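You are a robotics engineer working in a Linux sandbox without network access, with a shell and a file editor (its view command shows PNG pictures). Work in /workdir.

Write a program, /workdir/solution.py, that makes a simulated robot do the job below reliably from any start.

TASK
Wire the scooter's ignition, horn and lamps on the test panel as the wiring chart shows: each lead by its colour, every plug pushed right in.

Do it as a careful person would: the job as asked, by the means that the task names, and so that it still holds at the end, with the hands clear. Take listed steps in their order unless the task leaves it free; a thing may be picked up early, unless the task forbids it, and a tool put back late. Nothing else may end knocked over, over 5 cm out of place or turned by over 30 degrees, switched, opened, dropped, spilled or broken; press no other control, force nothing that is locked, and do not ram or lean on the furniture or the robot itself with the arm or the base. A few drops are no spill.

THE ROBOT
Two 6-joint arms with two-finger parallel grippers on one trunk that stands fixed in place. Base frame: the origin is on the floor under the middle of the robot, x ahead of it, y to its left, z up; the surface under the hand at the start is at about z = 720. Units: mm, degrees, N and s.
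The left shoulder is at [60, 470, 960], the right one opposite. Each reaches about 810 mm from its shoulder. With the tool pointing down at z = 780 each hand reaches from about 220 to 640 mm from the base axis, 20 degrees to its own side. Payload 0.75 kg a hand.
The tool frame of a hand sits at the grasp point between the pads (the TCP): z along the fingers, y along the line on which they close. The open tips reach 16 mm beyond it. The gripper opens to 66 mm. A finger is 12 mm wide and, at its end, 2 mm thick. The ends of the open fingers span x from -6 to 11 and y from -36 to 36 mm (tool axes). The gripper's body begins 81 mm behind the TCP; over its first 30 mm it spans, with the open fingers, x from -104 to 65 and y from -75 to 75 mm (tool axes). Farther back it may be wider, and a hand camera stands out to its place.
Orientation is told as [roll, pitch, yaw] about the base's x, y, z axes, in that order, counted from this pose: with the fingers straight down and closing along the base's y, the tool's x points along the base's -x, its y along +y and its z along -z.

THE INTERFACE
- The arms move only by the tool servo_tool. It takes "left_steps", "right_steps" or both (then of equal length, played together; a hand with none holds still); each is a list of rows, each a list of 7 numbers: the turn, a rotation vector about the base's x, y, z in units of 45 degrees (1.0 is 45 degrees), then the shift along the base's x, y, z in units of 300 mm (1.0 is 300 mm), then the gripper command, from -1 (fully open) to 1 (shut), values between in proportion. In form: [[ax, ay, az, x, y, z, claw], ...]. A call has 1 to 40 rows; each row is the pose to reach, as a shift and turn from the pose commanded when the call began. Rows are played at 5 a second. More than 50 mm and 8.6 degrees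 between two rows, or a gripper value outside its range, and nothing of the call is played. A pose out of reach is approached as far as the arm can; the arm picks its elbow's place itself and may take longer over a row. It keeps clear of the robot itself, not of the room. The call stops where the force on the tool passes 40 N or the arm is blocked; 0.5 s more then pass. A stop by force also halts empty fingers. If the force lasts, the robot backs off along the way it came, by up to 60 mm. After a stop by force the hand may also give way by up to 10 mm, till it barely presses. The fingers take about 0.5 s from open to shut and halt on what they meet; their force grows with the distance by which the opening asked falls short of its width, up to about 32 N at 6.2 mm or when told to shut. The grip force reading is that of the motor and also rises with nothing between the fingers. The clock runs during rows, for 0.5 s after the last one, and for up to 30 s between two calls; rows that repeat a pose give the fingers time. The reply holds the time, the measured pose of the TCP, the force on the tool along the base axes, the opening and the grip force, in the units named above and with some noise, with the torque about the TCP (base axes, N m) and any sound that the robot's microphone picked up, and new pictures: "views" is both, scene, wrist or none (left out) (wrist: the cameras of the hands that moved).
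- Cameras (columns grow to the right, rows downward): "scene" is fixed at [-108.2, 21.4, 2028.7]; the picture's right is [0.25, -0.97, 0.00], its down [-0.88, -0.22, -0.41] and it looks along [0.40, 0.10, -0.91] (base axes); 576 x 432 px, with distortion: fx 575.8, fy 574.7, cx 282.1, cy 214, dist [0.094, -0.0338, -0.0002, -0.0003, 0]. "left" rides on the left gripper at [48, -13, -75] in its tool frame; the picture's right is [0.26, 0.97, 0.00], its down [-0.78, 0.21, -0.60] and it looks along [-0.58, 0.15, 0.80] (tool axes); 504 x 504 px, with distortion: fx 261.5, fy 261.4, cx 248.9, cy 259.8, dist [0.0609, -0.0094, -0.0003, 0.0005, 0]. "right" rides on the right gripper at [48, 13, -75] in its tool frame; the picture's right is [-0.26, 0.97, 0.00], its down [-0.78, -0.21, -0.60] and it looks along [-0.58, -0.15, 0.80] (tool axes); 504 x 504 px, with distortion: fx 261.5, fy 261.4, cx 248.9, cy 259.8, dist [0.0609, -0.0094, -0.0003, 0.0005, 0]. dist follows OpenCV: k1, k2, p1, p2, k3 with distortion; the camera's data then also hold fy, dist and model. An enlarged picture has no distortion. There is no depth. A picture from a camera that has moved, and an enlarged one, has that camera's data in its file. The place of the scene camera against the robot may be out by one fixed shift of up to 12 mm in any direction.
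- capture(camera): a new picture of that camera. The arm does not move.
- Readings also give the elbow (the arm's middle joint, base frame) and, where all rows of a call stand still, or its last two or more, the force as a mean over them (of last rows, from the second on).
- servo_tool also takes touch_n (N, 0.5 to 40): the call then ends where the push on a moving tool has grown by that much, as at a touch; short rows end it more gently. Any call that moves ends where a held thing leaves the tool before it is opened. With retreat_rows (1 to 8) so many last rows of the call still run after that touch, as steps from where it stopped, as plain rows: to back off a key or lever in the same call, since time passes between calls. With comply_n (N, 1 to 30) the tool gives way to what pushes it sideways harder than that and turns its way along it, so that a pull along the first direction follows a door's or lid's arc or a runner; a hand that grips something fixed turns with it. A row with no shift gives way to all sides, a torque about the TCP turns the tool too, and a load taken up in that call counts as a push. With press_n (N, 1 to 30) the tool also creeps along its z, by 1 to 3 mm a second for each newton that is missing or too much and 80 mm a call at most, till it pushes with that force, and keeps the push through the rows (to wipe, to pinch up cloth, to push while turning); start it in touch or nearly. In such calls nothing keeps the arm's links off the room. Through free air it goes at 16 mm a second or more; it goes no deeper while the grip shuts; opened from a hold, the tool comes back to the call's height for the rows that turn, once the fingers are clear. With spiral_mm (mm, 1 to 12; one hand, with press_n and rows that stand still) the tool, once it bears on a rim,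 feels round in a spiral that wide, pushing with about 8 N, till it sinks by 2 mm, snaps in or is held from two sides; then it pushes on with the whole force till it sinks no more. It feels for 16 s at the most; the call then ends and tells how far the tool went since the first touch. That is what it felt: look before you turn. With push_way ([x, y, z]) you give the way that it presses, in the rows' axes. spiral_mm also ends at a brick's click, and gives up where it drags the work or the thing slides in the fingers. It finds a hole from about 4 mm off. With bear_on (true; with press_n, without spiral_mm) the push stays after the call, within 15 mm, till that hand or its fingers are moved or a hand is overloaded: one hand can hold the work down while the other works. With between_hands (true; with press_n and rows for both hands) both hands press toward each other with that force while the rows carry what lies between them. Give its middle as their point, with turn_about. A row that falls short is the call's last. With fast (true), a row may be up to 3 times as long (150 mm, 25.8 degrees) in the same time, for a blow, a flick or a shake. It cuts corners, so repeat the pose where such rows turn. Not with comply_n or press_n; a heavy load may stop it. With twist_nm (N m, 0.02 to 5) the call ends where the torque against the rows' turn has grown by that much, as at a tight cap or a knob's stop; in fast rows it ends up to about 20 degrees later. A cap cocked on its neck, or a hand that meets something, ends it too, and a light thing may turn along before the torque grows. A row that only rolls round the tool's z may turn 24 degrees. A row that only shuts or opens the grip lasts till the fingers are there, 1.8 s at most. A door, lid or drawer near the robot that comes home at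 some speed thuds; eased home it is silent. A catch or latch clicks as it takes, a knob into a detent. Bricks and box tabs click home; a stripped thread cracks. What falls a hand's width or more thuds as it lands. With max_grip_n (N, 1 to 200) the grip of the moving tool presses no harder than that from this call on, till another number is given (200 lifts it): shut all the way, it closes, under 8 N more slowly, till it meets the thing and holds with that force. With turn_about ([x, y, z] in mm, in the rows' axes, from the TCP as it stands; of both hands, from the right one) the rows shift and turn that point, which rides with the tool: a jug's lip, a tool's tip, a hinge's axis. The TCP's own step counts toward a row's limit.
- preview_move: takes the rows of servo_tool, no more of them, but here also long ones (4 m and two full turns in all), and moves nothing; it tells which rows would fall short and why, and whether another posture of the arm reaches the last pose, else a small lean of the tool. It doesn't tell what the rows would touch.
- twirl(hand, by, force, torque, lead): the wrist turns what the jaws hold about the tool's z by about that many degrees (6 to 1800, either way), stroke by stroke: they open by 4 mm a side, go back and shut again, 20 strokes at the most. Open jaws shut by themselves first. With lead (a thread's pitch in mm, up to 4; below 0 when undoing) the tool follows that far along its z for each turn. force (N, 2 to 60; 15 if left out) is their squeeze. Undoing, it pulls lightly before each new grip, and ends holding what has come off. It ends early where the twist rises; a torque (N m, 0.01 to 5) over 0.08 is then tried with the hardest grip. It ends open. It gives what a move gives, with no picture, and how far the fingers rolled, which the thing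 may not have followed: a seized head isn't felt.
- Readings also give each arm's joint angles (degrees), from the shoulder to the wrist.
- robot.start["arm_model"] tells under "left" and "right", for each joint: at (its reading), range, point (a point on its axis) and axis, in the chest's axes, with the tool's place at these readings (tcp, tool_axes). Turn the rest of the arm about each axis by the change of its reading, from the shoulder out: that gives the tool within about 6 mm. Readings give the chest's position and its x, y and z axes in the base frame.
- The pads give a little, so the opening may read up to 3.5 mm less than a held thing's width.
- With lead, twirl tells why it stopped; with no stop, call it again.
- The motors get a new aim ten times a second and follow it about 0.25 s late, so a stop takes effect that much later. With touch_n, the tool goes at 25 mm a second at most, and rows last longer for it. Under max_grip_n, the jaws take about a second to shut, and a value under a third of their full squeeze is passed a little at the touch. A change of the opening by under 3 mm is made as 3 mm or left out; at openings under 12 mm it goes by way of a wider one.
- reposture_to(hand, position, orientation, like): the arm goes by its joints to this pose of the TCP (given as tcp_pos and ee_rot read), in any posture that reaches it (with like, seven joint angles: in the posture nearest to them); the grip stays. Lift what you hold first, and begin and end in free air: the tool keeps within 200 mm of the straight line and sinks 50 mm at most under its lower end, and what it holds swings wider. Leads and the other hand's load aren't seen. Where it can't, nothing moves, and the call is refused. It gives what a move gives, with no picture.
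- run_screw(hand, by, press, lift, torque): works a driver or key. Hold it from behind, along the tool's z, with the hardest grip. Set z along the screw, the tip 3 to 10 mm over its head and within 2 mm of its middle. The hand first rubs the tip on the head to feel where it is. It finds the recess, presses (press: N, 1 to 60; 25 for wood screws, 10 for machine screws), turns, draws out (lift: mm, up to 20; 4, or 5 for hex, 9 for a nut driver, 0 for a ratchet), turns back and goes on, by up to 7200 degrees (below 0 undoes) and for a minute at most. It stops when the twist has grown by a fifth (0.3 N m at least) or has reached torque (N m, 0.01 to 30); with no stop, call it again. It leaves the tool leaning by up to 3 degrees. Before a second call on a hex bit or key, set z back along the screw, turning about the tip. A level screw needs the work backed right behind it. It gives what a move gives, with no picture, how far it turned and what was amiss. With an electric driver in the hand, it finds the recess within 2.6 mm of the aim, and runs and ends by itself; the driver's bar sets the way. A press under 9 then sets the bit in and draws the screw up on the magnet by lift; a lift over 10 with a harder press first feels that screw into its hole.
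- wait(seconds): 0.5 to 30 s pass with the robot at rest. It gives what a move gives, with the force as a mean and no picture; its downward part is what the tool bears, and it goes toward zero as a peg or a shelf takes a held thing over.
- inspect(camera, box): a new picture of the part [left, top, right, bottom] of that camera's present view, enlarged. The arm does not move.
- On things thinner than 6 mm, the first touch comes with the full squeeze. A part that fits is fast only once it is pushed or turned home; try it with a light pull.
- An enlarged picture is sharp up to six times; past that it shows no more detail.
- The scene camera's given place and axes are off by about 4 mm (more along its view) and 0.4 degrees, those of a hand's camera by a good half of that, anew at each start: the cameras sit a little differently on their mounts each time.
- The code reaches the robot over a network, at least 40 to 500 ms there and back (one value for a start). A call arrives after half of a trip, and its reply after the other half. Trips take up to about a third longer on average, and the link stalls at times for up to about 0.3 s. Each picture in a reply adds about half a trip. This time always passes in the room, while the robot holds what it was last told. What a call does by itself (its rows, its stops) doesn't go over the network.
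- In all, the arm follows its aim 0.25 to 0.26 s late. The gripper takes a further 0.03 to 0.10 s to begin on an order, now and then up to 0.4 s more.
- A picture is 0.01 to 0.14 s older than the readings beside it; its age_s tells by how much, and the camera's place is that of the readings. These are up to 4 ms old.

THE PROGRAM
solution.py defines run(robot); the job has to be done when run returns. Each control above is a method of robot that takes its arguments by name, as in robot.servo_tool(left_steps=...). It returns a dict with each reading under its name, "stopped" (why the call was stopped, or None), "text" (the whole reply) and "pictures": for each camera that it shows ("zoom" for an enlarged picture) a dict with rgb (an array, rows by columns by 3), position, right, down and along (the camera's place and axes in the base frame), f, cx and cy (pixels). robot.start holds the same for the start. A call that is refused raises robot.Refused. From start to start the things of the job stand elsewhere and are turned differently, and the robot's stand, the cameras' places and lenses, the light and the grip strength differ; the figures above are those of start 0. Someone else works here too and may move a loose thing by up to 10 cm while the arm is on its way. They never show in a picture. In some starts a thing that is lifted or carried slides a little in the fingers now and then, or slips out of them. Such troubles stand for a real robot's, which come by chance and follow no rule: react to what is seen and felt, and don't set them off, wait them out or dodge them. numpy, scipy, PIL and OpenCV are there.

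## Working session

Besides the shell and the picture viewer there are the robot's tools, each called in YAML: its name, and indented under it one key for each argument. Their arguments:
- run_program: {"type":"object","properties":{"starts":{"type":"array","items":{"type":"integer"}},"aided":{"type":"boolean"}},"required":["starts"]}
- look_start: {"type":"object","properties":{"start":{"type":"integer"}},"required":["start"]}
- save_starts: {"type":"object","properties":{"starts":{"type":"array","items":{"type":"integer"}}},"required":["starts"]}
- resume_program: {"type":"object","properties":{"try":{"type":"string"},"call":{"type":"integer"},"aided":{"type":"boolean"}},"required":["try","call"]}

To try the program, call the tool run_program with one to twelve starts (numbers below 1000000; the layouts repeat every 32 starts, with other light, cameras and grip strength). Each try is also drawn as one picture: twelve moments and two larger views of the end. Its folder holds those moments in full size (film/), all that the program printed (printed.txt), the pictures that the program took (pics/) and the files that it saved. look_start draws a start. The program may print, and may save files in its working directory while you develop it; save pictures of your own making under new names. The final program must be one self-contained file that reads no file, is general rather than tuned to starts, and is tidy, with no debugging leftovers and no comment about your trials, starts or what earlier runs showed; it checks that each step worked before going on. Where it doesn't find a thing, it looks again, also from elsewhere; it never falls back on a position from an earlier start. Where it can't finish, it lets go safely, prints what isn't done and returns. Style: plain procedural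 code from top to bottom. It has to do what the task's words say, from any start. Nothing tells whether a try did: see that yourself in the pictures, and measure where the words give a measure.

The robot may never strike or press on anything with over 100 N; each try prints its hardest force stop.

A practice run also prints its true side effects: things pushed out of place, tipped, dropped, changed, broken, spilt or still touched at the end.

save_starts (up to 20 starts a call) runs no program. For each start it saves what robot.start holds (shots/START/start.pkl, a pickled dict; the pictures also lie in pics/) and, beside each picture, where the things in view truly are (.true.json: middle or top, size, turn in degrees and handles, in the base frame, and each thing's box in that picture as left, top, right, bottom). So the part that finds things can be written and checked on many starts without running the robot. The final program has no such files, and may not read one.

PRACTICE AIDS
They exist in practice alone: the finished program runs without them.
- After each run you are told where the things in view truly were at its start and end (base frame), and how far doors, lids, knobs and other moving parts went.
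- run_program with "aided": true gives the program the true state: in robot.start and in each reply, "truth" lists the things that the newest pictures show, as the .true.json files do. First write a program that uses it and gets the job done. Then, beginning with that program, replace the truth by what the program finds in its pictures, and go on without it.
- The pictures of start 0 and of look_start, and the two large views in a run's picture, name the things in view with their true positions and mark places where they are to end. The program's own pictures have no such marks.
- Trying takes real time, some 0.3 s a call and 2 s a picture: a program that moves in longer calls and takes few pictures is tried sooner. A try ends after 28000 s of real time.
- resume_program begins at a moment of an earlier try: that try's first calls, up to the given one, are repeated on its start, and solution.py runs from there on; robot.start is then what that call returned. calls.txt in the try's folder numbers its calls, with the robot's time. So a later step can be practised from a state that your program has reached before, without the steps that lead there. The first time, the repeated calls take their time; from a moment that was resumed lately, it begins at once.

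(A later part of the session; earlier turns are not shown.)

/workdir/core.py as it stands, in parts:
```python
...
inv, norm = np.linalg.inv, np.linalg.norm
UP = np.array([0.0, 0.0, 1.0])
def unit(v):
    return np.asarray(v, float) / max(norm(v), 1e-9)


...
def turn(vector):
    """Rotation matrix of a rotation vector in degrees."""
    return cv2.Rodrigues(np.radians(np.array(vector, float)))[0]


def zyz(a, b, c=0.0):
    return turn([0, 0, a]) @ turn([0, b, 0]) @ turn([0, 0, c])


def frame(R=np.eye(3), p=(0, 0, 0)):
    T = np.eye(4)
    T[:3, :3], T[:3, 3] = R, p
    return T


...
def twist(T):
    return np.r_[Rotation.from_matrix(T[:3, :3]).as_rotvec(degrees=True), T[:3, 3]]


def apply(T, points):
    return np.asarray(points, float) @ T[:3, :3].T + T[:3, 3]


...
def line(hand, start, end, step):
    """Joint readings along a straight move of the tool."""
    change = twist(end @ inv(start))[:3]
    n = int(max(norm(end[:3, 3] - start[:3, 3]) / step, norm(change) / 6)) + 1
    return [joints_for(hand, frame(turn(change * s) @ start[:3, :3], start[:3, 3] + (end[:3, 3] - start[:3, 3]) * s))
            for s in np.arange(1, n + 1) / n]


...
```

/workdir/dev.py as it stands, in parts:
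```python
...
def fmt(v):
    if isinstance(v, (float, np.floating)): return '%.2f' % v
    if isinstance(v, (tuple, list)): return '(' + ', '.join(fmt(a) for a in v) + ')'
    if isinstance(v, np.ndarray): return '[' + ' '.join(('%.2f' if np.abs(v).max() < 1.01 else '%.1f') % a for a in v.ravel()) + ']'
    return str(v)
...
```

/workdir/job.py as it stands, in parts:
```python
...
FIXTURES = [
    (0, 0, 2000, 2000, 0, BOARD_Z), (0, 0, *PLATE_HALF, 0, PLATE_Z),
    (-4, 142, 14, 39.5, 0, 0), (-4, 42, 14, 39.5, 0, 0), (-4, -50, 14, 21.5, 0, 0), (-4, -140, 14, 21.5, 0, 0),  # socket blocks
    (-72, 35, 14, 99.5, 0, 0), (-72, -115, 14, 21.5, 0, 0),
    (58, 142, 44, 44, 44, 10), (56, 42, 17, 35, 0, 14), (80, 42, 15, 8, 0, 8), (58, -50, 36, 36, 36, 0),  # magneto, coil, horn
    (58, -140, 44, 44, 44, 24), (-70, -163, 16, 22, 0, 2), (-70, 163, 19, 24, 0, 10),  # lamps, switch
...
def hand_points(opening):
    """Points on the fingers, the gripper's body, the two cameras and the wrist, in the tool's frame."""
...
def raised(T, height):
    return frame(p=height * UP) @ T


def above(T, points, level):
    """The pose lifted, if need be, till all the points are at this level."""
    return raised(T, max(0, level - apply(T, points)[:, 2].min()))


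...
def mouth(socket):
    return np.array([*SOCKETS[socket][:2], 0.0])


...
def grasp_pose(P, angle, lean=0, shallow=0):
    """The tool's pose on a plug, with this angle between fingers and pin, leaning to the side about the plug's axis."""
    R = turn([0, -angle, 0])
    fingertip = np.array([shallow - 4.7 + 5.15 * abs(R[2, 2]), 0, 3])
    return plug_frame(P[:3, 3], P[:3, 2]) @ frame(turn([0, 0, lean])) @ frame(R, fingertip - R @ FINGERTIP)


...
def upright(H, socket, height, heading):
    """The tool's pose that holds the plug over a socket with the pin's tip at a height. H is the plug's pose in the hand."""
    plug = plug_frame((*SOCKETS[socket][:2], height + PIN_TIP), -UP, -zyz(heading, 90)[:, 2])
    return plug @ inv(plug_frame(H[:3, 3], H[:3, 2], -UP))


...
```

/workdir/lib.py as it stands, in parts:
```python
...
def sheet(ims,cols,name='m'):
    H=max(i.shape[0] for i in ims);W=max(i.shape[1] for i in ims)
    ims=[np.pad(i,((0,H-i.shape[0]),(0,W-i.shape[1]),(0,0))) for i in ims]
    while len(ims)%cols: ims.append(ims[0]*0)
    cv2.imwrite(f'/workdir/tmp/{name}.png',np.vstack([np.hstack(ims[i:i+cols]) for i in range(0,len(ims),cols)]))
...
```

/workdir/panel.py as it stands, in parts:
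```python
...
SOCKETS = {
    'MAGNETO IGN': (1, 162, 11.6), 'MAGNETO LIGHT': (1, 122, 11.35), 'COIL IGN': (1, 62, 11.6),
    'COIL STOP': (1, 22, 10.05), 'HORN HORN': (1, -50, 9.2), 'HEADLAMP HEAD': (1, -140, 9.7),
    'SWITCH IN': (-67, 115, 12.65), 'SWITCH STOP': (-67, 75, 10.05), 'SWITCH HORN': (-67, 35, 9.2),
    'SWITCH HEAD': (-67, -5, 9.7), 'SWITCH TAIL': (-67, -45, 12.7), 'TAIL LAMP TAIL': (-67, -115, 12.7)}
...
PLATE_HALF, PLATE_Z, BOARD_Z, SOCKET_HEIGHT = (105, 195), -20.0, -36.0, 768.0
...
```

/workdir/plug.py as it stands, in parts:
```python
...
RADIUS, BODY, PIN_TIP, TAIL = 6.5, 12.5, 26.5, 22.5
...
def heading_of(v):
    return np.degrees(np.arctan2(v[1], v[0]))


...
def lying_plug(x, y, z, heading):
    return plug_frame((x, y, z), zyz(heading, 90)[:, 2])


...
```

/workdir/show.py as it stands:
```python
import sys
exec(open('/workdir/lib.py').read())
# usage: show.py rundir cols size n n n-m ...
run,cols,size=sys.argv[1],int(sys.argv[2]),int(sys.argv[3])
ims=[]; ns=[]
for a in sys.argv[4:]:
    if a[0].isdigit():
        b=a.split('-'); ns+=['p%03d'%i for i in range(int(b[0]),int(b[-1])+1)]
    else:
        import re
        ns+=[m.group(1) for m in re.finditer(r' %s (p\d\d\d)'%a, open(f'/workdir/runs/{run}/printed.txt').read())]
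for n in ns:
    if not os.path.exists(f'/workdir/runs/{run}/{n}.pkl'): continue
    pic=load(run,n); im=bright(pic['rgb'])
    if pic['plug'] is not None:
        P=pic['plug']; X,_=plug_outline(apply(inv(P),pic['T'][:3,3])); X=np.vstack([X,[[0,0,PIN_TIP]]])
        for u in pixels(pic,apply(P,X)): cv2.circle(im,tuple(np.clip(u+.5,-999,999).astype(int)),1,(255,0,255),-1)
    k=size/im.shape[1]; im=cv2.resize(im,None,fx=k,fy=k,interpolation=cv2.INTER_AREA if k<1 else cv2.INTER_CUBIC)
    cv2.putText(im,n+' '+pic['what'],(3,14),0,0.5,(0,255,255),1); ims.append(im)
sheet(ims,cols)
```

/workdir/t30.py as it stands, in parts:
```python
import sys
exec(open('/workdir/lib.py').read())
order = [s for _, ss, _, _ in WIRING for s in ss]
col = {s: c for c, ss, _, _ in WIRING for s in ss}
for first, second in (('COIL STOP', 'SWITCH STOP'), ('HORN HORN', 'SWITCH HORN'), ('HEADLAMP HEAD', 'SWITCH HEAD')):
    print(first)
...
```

View /workdir/tmp/m.png

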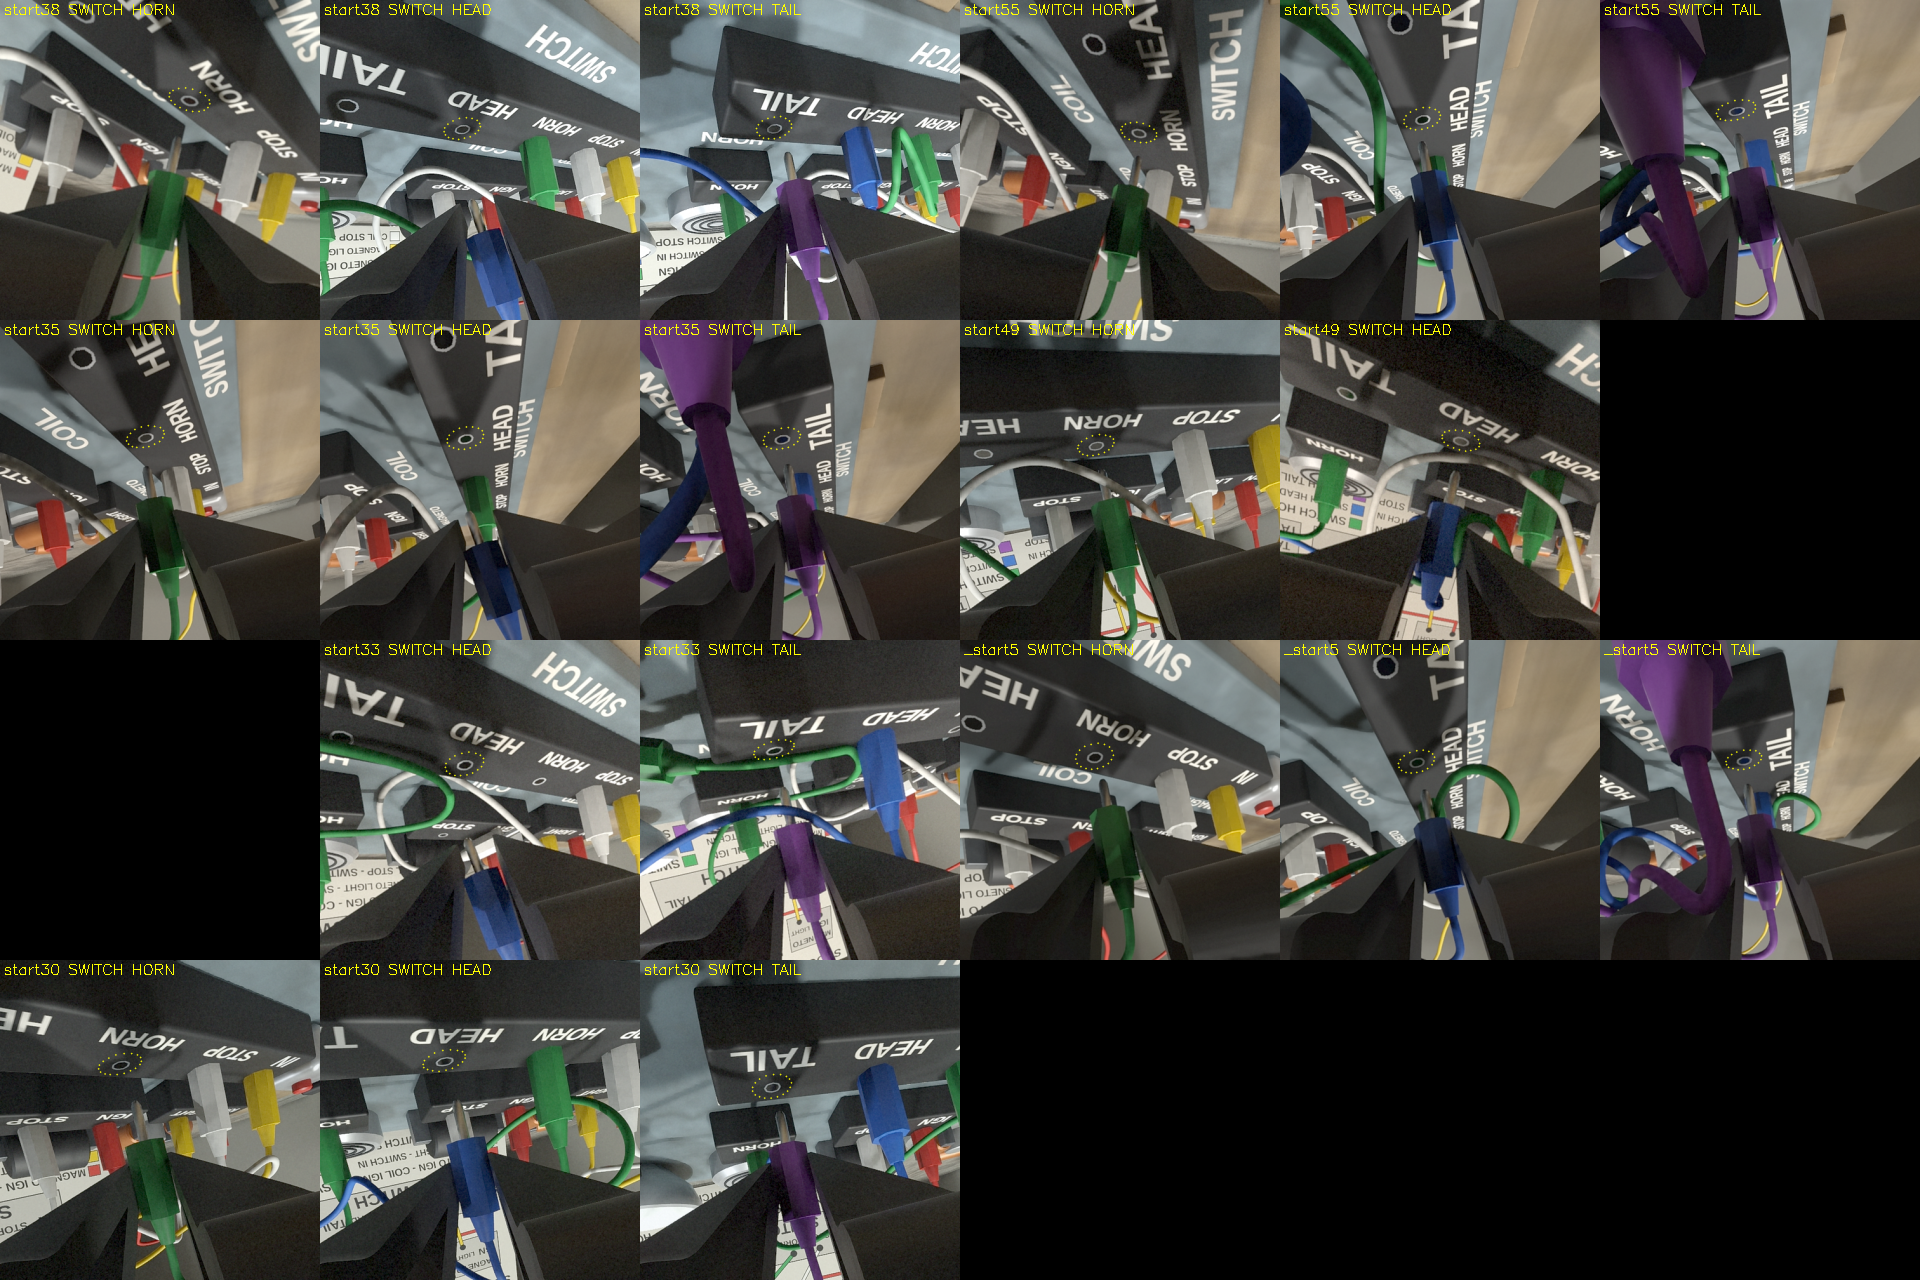

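```bash
cd /workdir; cat > rod.py <<'EOF'
exec(open('/workdir/lib.py').read())
import mujoco
from scipy.spatial.transform import Slerp
N, LEN, RC = 24, 0.245, 0.0017
def quat(R):
    q = Rotation.from_matrix(R).as_quat(); return np.r_[q[3], q[:3]]
class Rod:
    """Own rough model of one lead: plug A is the root, plug B the chain's end. Plug frame: z toward the pin, x = top."""
    def __init__(self, A, B, ell=0.05, mplug=0.005, posts=(), w=0.012, fr=0.6):
        seg = LEN / N; m = w * seg; k = ell ** 3 * w * 9.81 / seg
        def plug(name, s):
            g = ''.join(f'<geom type="box" size="0.0065 0.0027 0.0125" euler="0 0 {a}" mass="{mplug/4}" contype="1" conaffinity="0"/>' for a in (0, 45, 90, 135))
            return g + '<geom type="capsule" fromto="0 0 0.0125 0 0 0.025" size="0.0016" mass="0.0003" contype="1" conaffinity="0"/><geom type="capsule" fromto="0 0 -0.0125 0 0 -0.02" size="0.003" mass="0.0003" contype="1" conaffinity="0"/>'
        body = ''
        for i in range(N):
            body += f'<body name="c{i}" pos="0 0 {-0.0225 if i == 0 else -seg}"><joint type="ball" stiffness="{k*(2 if i==0 else 1)}" damping="{k*0.05}" armature="2e-8"/><geom type="capsule" fromto="0 0 0 0 0 {-seg}" size="{RC}" mass="{m}" contype="3" conaffinity="0"/>'
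        body += f'<body name="B" pos="0 0 {-seg-0.0225}" euler="180 0 0"><joint type="ball" pos="0 0 -0.0225" stiffness="{2*k}" damping="{k*0.05}" armature="2e-8"/>{plug("B", 1)}</body>' + '</body>' * N
        fix = '<geom type="plane" size="1 1 .1" pos="0 0 -0.036" contype="0" conaffinity="1"/>'
        for x, y, hx, hy, r, top in FIXTURES[1:14]:
            fix += (f'<geom type="cylinder" size="{hx/1e3} {(top+36)/2e3}"' if r else f'<geom type="box" size="{hx/1e3} {hy/1e3} {(top+36)/2e3}"') + f' pos="{x/1e3} {y/1e3} {(top-36)/2e3}" contype="0" conaffinity="{2 if top == 0 and not r else 1}"/>'
        for s in posts:
            x, y = SOCKETS[s][:2]; fix += f'<geom type="capsule" fromto="{x/1e3} {y/1e3} 0 {x/1e3} {y/1e3} 0.035" size="0.006" contype="0" conaffinity="1"/>'
        c = 'contype="0" conaffinity="2"'
        hand = ''.join(f'<geom type="capsule" fromto="0.003 {s*0.009} 0.012 0 {s*0.016} -0.03" size="0.004" {c}/><geom type="capsule" fromto="0.01 {s*0.02} -0.03 0.015 {s*0.03} -0.08" size="0.01" {c}/><geom type="capsule" fromto="-0.01 {s*0.02} -0.03 -0.02 {s*0.03} -0.08" size="0.01" {c}/>' for s in (-1, 1))
        hand += f'<geom type="box" pos="0 0 -0.105" size="0.028 0.075 0.024" {c}/><geom type="box" pos="0.05 0 -0.095" size="0.016 0.025 0.02" {c}/><geom type="box" pos="-0.07 0 -0.105" size="0.034 0.025 0.02" {c}/>'
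        xml = f'''<mujoco><option timestep="0.001" integrator="implicitfast" cone="elliptic"/><default><geom friction="{fr}" solref="0.004 1"/></default><worldbody>{fix}
        <body name="mA" mocap="true"/><body name="mB" mocap="true"/><body name="hand" mocap="true" pos="0 0 2">{hand}</body>
        <body name="A"><freejoint/>{plug("A", 1)}{body}</body></worldbody>
        <equality><weld body1="A" body2="mA" solref="0.004 1" solimp="0.99 0.999 0.001" torquescale="0.05"/><weld body1="B" body2="mB" relpose="0 0 0 1 0 0 0" solref="0.004 1" solimp="0.99 0.999 0.001" torquescale="0.05"/></equality></mujoco>'''
        self.m = mujoco.MjModel.from_xml_string(xml); d = self.d = mujoco.MjData(self.m)
        d.qpos[:3] = A[:3, 3] / 1e3; d.qpos[3:7] = quat(A[:3, :3])
        side = np.sign((B[:3, 3] - A[:3, 3]) @ A[:3, 1])
        for i in range(N + 1):
            a = side * np.pi / 7 * (9 <= i <= 15); d.qpos[7 + 4 * i:11 + 4 * i] = [np.cos(a / 2), np.sin(a / 2), 0, 0]
        self.pose = [A, B]; self.put(0, A); self.put(1, B); self.shots = []
        self.run(0.7); d.eq_active[:] = 0; self.run(0.5)
    def put(self, i, T):
        self.d.mocap_pos[i] = T[:3, 3] / 1e3; self.d.mocap_quat[i] = quat(T[:3, :3])
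    def run(self, t): mujoco.mj_step(self.m, self.d, int(t * 1000))
    def plug(self, i):
        b = self.d.body('AB'[i]); return frame(b.xmat.reshape(3, 3), b.xpos * 1e3)
    def grab(self, i, G):
        P = self.plug(i); self.i, self.H, self.T = i, inv(G) @ P, G
        self.put(i, P); self.put(2, G); self.d.eq_active[i] = 1
        return self.H
    def go(self, T, speed=170, wait=0.3):
        T0 = self.T; ch = twist(T @ inv(T0))[:3]
        n = int(max(norm(T[:3, 3] - T0[:3, 3]) / speed, norm(ch) / 45, 0.2) * 200)
        for s in np.arange(1, n + 1) / n:
            X = frame(turn(ch * s) @ T0[:3, :3], T0[:3, 3] + (T[:3, 3] - T0[:3, 3]) * s)
            self.put(2, X)
            if self.i is not None: self.put(self.i, X @ self.H)
            self.run(0.005)
        self.T = T; self.run(wait)
    def release(self, free=False):
        if free: self.d.eq_active[self.i] = 0
        self.i = None; self.go(raised(self.T @ frame(p=-14 * UP), 10)); self.go(raised(self.T, 110)); self.put(2, frame(p=(0, 0, 2000))); self.run(1.5)
    def curve(self):
        return np.array([apply(self.plug(0), 26 * UP)] + [self.d.body(f'c{i}').xpos * 1e3 for i in range(N)] + [apply(self.plug(1), z * UP) for z in (-22.5, 26)])
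    def tw(self):
        q = self.d.qpos[7:].reshape(-1, 4); return np.degrees(2 * np.arctan2(q[:, 3], q[:, 0])).sum()
    def shot(self, text=''):
        im = np.full((330, 330, 3), 255, np.uint8); k = 0.8
        def uv(p): return int(165 - p[1] * k), int(110 - p[0] * k)
        for x, y, hx, hy, r, top in FIXTURES[1:14]:
            cv2.circle(im, uv((x, y)), int(hx * k), (170,) * 3) if r else cv2.rectangle(im, uv((x - hx, y - hy)), uv((x + hx, y + hy)), (170,) * 3)
        for s in SOCKETS.values(): cv2.circle(im, uv(s), 5, (0, 0, 0))
        c = self.curve()
        for a, b in zip(c, c[1:]):
            col = cv2.applyColorMap(np.uint8([[np.clip((a[2] + 40) * 255 / 180, 0, 255)]]), cv2.COLORMAP_JET)[0, 0]
            cv2.line(im, uv(a), uv(b), tuple(map(int, col)), 2, cv2.LINE_AA)
        cv2.putText(im, f'{text} tw{self.tw():.0f} top{c[:,2].max():.0f} mid{c[1:-1,2].mean():.0f}', (2, 320), 0, 0.42, (0, 0, 0))
        self.shots.append(im); return im
def hpose(H, place, heading, way, lean):
    R = turn(lean * zyz(way + 90, 90)[:, 2]) @ upright(H, 'HORN HORN', 0, heading)[:3, :3]
    return frame(R, np.array(place) - R @ H[:3, 3])
def lying(x, y, h): return lying_plug(x, y, BOARD_Z + RADIUS + 0.1, h)
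def take(r, i, angle=50, lean=0):
    H = r.grab(i, grasp_pose(r.plug(i), angle, lean)); r.go(raised(r.T, 30)); return H
def via(r, T, level=75):
    pts = np.vstack([hand_points(0), apply(r.H, PIN_TIP * UP)])
    r.go(above(r.T, pts, level), wait=0); r.go(above(T, pts, level), wait=0); r.go(T)
def seat(r, socket, h, level=75):
    via(r, upright(r.H, socket, 22, h), level); r.go(upright(r.H, socket, -14, h), 40); r.release()
def lift(r, socket, other, h, reach=215):
    away = mouth(socket) - mouth(other)
    via(r, frame(p=25 * unit(away)) @ upright(r.H, socket, 10 + np.sqrt(max(reach ** 2 - (norm(away) + 25) ** 2, 0)), h))
EOF
cat > r1.py <<'EOF'
exec(open('/workdir/rod.py').read())
import time
ims = []
for ell in (0.04, 0.048, 0.056):
    t = time.time()
    r = Rod(lying(21, 253, -90), lying(-27, 253, -90), ell)
    take(r, 0); seat(r, 'MAGNETO LIGHT', 24); take(r, 1); seat(r, 'SWITCH IN', 24); ims.append(r.shot('yellow %g' % ell))
    r = Rod(lying(-70, 253, -90), lying(-118, 253, -90), ell)
    take(r, 0); seat(r, 'SWITCH STOP', 24); take(r, 1); seat(r, 'COIL STOP', 24); ims.append(r.shot('white old'))
    for pos, pos2, hd, s1, s2, h1, h2, lean in (((-70, 253), (-118, 253), -90, 'COIL STOP', 'SWITCH STOP', 25, 25, -36), ((62, -253), (110, -253), 90, 'HORN HORN', 'SWITCH HORN', 40, 40, -12)):
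        r = Rod(lying(*pos, hd), lying(*pos2, hd), ell)
        H = take(r, 0); L = np.array([-160, SOCKETS[s1][1] + 70, BOARD_Z])
        for p in [np.r_[pos, 280], L + [10, -35, 316]] + [L + 255 * zyz(-75, a)[:, 2] for a in (12, 30, 45)]:
            r.go(hpose(H, p, 70, 100, 35), wait=0.7)
        seat(r, s1, h1, 40); ims.append(r.shot('first'))
        take(r, 1, 50, lean); lift(r, s2, s1, h2); seat(r, s2, h2, -100); ims.append(r.shot('hung'))
    print(time.time() - t)
sheet(ims, 6)
EOF
python3 r1.py
```

```text
38.076658964157104
36.95186233520508
35.02631998062134
```

View /workdir/tmp/m.png

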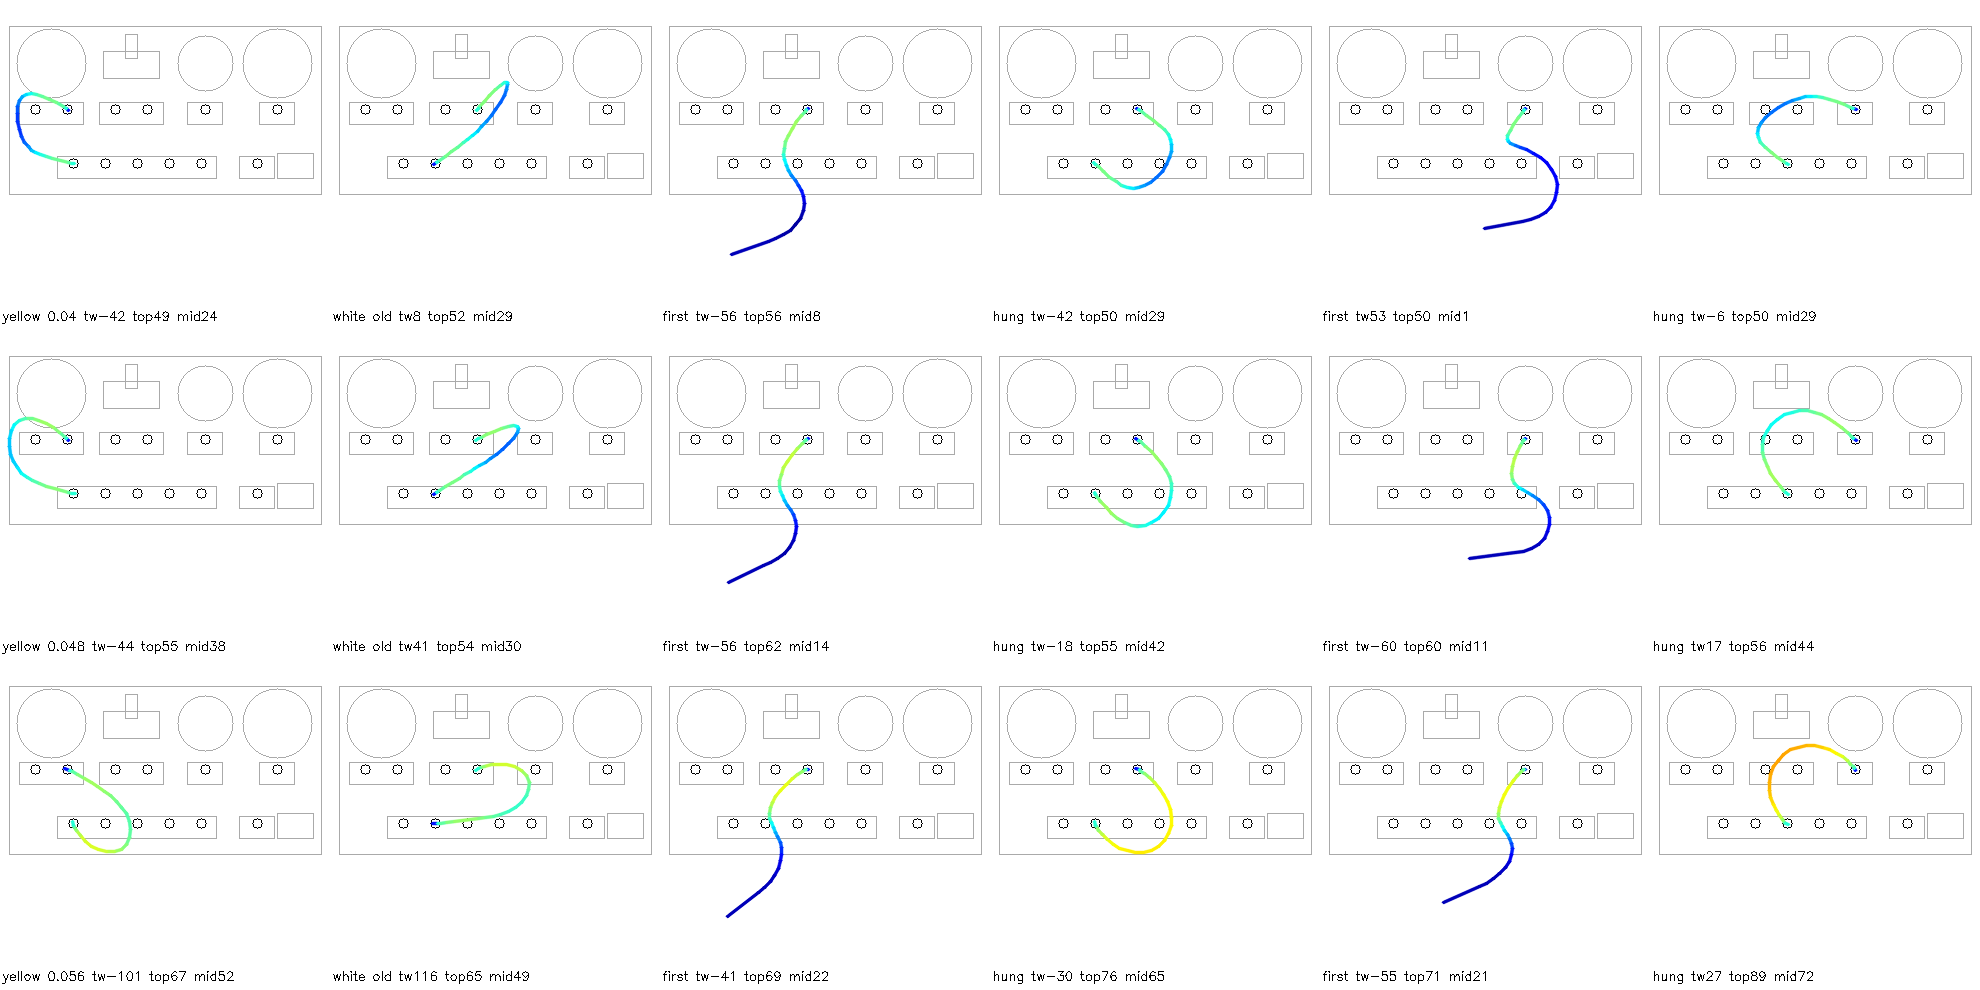

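```bash
cd /workdir; python3 show.py 030_start38 4 480 8 10 11 12 13 14 16 18
```

```text
(no output)
```

View /workdir/tmp/m.png

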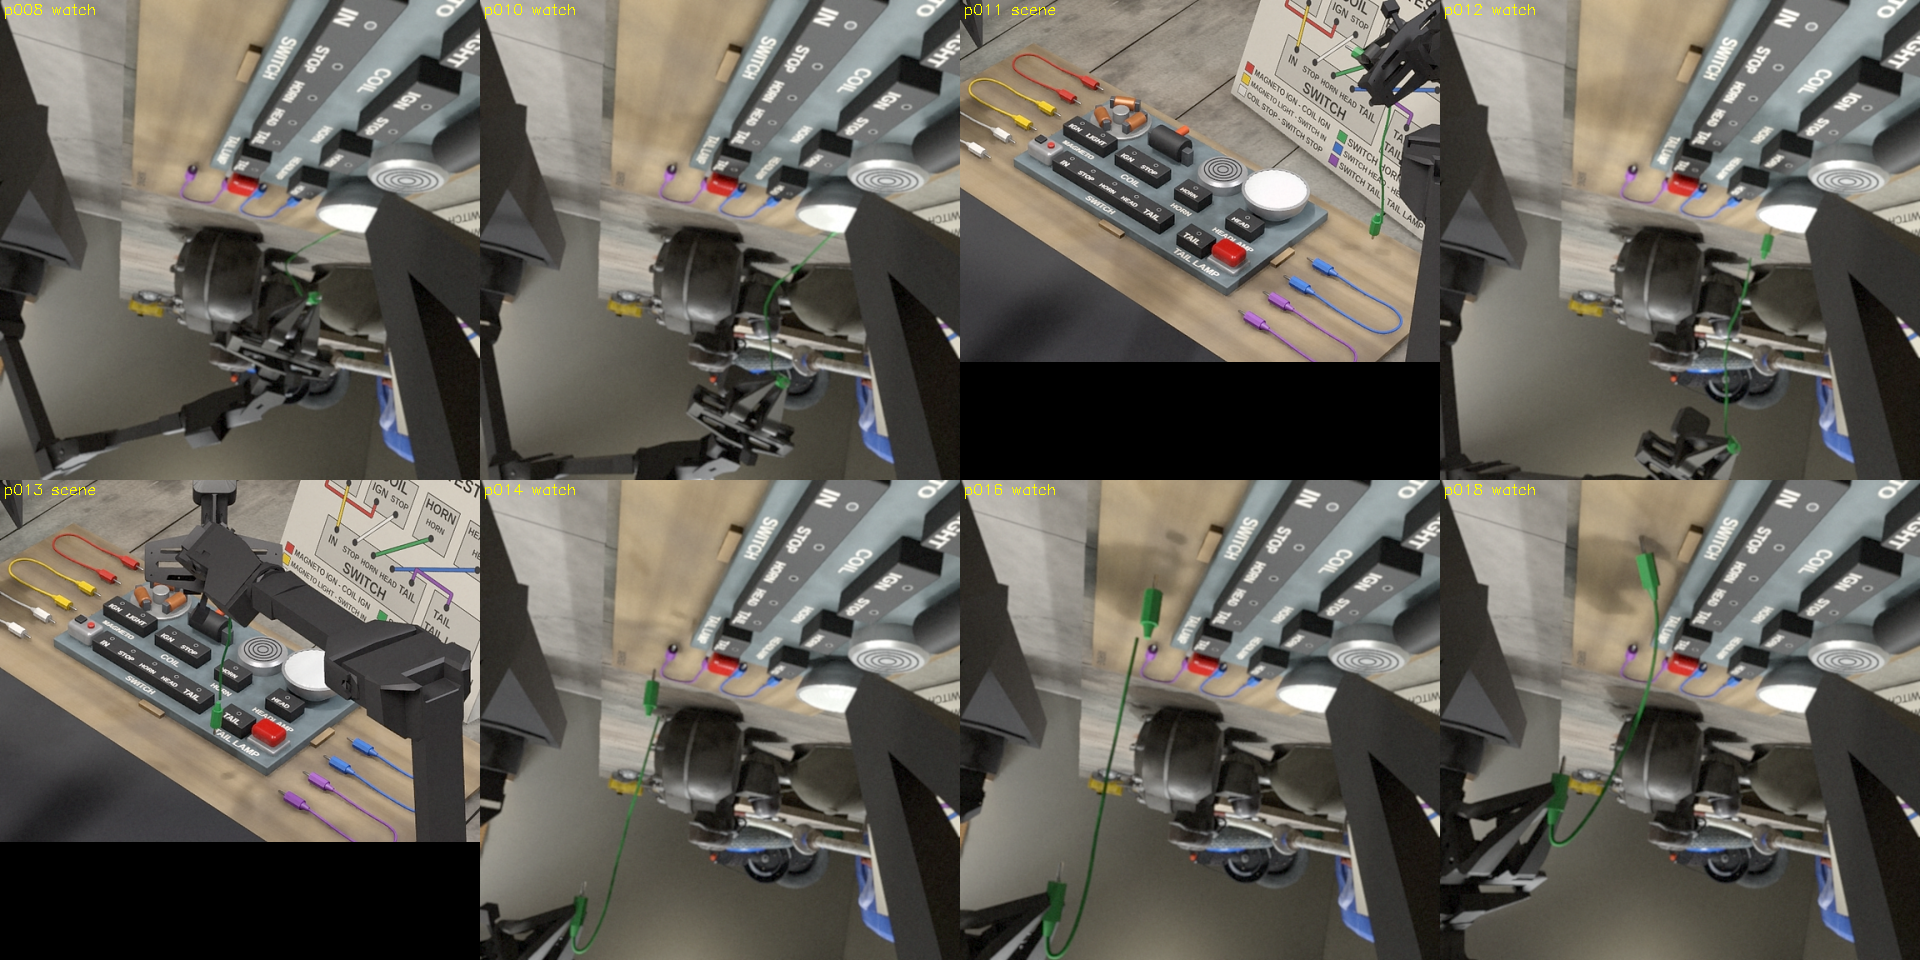

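```bash
cd /workdir; cat > r1.py <<'EOF'
exec(open('/workdir/rod.py').read())
import time
ims = []
def yaws(r): return ' %.0f %.0f' % tuple(heading_of(r.plug(i)[:3, 0]) for i in (0, 1))
for ell, mp in ((0.062, 0.012), (0.07, 0.02)):
    t = time.time()
    r = Rod(lying(21, 253, -90), lying(-27, 253, -90), ell, mp)
    take(r, 0); seat(r, 'MAGNETO LIGHT', 24); take(r, 1); seat(r, 'SWITCH IN', 24); ims.append(r.shot('yellow' + yaws(r)))
    r = Rod(lying(-70, 253, -90), lying(-118, 253, -90), ell, mp)
    take(r, 0); seat(r, 'SWITCH STOP', 24); take(r, 1); seat(r, 'COIL STOP', 24); ims.append(r.shot('white old' + yaws(r)))
    for pos, pos2, hd, s1, s2, h1, h2, lean in (((-70, 253), (-118, 253), -90, 'COIL STOP', 'SWITCH STOP', 25, 25, -36), ((62, -253), (110, -253), 90, 'HORN HORN', 'SWITCH HORN', 40, 40, -12)):
        r = Rod(lying(*pos, hd), lying(*pos2, hd), ell, mp)
        H = take(r, 0); L = np.array([-160, SOCKETS[s1][1] + 70, BOARD_Z])
        for p in [np.r_[pos, 280], L + [10, -35, 316]] + [L + 255 * zyz(-75, a)[:, 2] for a in (12, 30, 45)]:
            r.go(hpose(H, p, 70, 100, 35), wait=0.7); print(fmt(r.plug(1)[:3, [3, 2, 0]].T), r.tw())
        seat(r, s1, h1, 40); ims.append(r.shot('first'))
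        take(r, 1, 50, lean); lift(r, s2, s1, h2); seat(r, s2, h2, -100); ims.append(r.shot('hung' + yaws(r)))
    print(time.time() - t)
sheet(ims, 6)
EOF
python3 r1.py
```

```text
[-124.3 243.6 44.8 -0.2 -0.2 -1.0 -0.9 0.4 0.1] -4.944906287403589
[-155.8 79.0 37.1 0.0 -0.1 -1.0 -0.5 0.8 -0.1] -3.8273674205748236
[-180.1 114.2 -11.7 -0.3 0.3 -0.9 -0.6 0.7 0.4] -1.3515971568984866
[-178.7 101.8 -19.9 -0.3 0.7 -0.6 -0.6 0.3 0.7] -1.1562654467468416
[-180.1 96.8 -25.5 -0.3 0.9 -0.4 -0.8 -0.0 0.7] 13.852625083970429
[47.7 -219.4 37.1 -0.0 -0.0 -1.0 -0.7 0.7 -0.0] -0.8723005334116392
[-134.8 3.0 38.5 0.1 -0.1 -1.0 -0.5 0.9 -0.1] 1.0225432143855975
[-158.9 25.7 -10.4 0.1 0.2 -1.0 -0.7 0.7 0.1] -0.5865214517649756
[-149.9 8.6 -22.5 -0.2 0.9 -0.5 -0.5 0.3 0.8] 1.7928543353365338
[-152.3 3.9 -27.9 -0.2 1.0 -0.1 -0.7 -0.1 0.7] 13.052882830642377
25.594327926635742
[-126.3 243.0 45.3 -0.2 -0.2 -1.0 -0.9 0.4 0.1] -5.000890046327062
[-154.2 78.5 37.6 0.0 -0.1 -1.0 -0.5 0.9 -0.1] -4.106296196036786
[-181.3 106.8 -11.6 -0.3 0.2 -0.9 -0.6 0.7 0.4] -2.132950041817687
[-179.9 93.1 -20.4 -0.4 0.7 -0.6 -0.6 0.3 0.8] -1.9530201473528166
[-181.6 88.4 -25.5 -0.4 0.9 -0.4 -0.7 -0.0 0.7] 14.555839153787277
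[49.4 -221.6 37.4 -0.0 -0.0 -1.0 -0.7 0.7 -0.0] -1.0711441611951364
[-136.6 5.7 38.6 0.1 -0.1 -1.0 -0.5 0.8 -0.1] 1.0378845586010241
[-158.5 26.6 -9.8 0.2 -0.0 -1.0 -0.7 0.7 -0.1] -1.211343509586126
[-146.3 3.1 -22.3 -0.3 0.8 -0.5 -0.6 0.2 0.7] 15.477348851005079
[-150.2 -2.5 -28.0 -0.2 1.0 -0.1 -0.7 -0.1 0.7] 10.816115272215324
24.10027050971985
```

View /workdir/tmp/m.png

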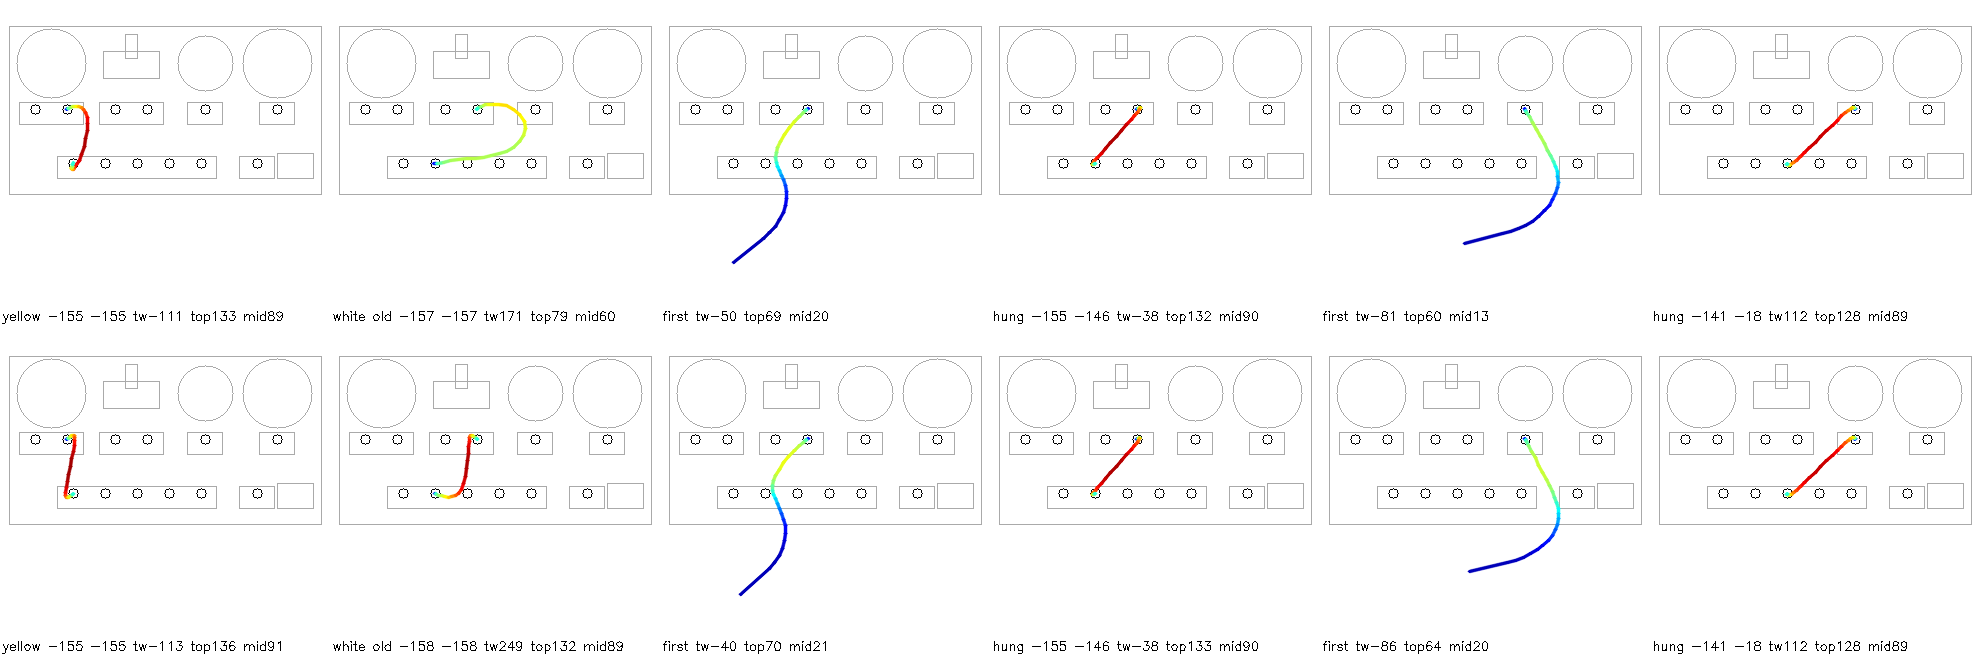

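```bash
cd /workdir; python3 - <<'EOF'
s = open('rod.py').read()
s = s.replace("posts=(), w=0.012, fr=0.6):", "posts=(), w=0.012, fr=0.6, rest=0.0, gj=None):\n        side = np.sign((B[:3, 3] - A[:3, 3]) @ A[:3, 1])")
s = s.replace('''body += f'<body name="c{i}" pos="0 0 {-0.0225 if i == 0 else -seg}"><joint''', '''body += f'<body name="c{i}" pos="0 0 {-0.0225 if i == 0 else -seg}" euler="{rest * side * 180 / 7 * (9 <= i <= 15)} 0 0"><joint''')
s = s.replace("a = side * np.pi / 7", "a = (1 - rest) * side * np.pi / 7")
open('rod.py', 'w').write(s)
s = open('r1.py').read()
s = s.replace("for ell, mp in ((0.062, 0.012), (0.07, 0.02)):", "for ell, mp, rest in eval(sys.argv[1]):").replace("ell, mp)", "ell, mp, rest=rest)").replace("import time", "import time, sys").replace("; print(fmt(r.plug(1)[:3, [3, 2, 0]].T), r.tw())", "")
open('r1.py', 'w').write(s)
EOF
python3 r1.py "((0.045, 0.012, 1), (0.055, 0.012, 1), (0.055, 0.012, 0.4), (0.058, 0.012, 0))"
```

```text
25.422759294509888
24.92309594154358
25.94894814491272
27.046000719070435
```

View /workdir/tmp/m.png

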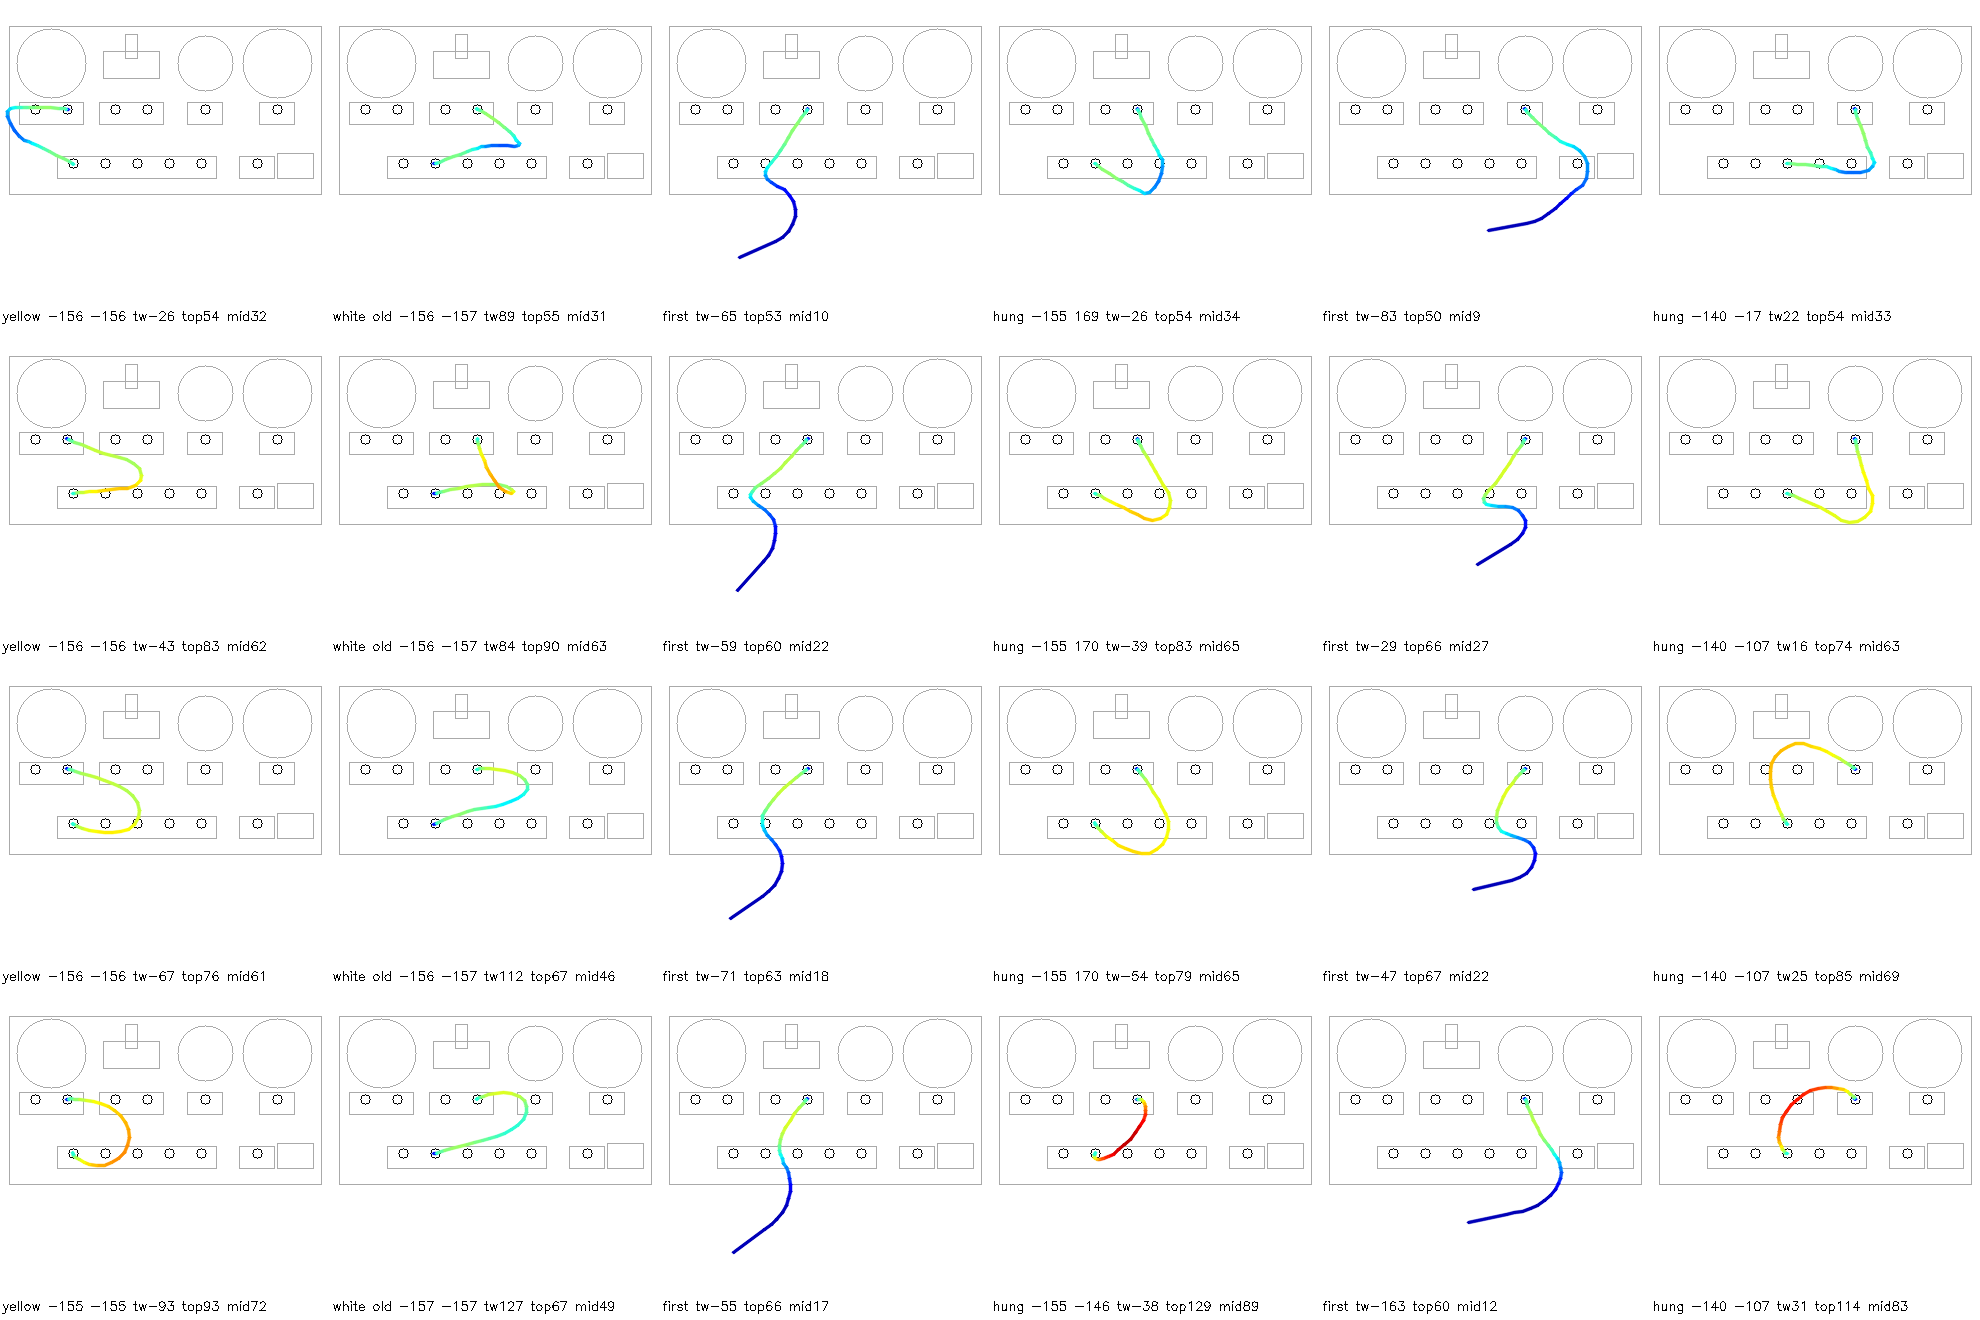

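```bash
cd /workdir; python3 - <<'EOF'
s = open('rod.py').read()
s = s.replace('''{plug("B", 1)}</body>' + ''', '''<geom size="0.002" mass="0.0001" contype="0" conaffinity="0"/><body name="B"><joint type="hinge" axis="0 0 1" stiffness="{gj*k/N}" damping="{k*0.002}" armature="2e-8"/>{plug("B", 1)}</body></body>' + ''').replace('<body name="B" pos=', '<body name="B0" pos=').replace('gj=None', 'gj=0')
s = s.replace("q = self.d.qpos[7:].reshape(-1, 4)", "q = self.d.qpos[7:-1].reshape(-1, 4)")
open('rod.py', 'w').write(s)
EOF
python3 r1.py "((0.055, 0.012, 0), (0.062, 0.012, 0), (0.068, 0.012, 0), (0.075, 0.012, 0))"
```

```text
25.439847707748413
26.01957631111145
26.548738956451416
26.84909677505493
```

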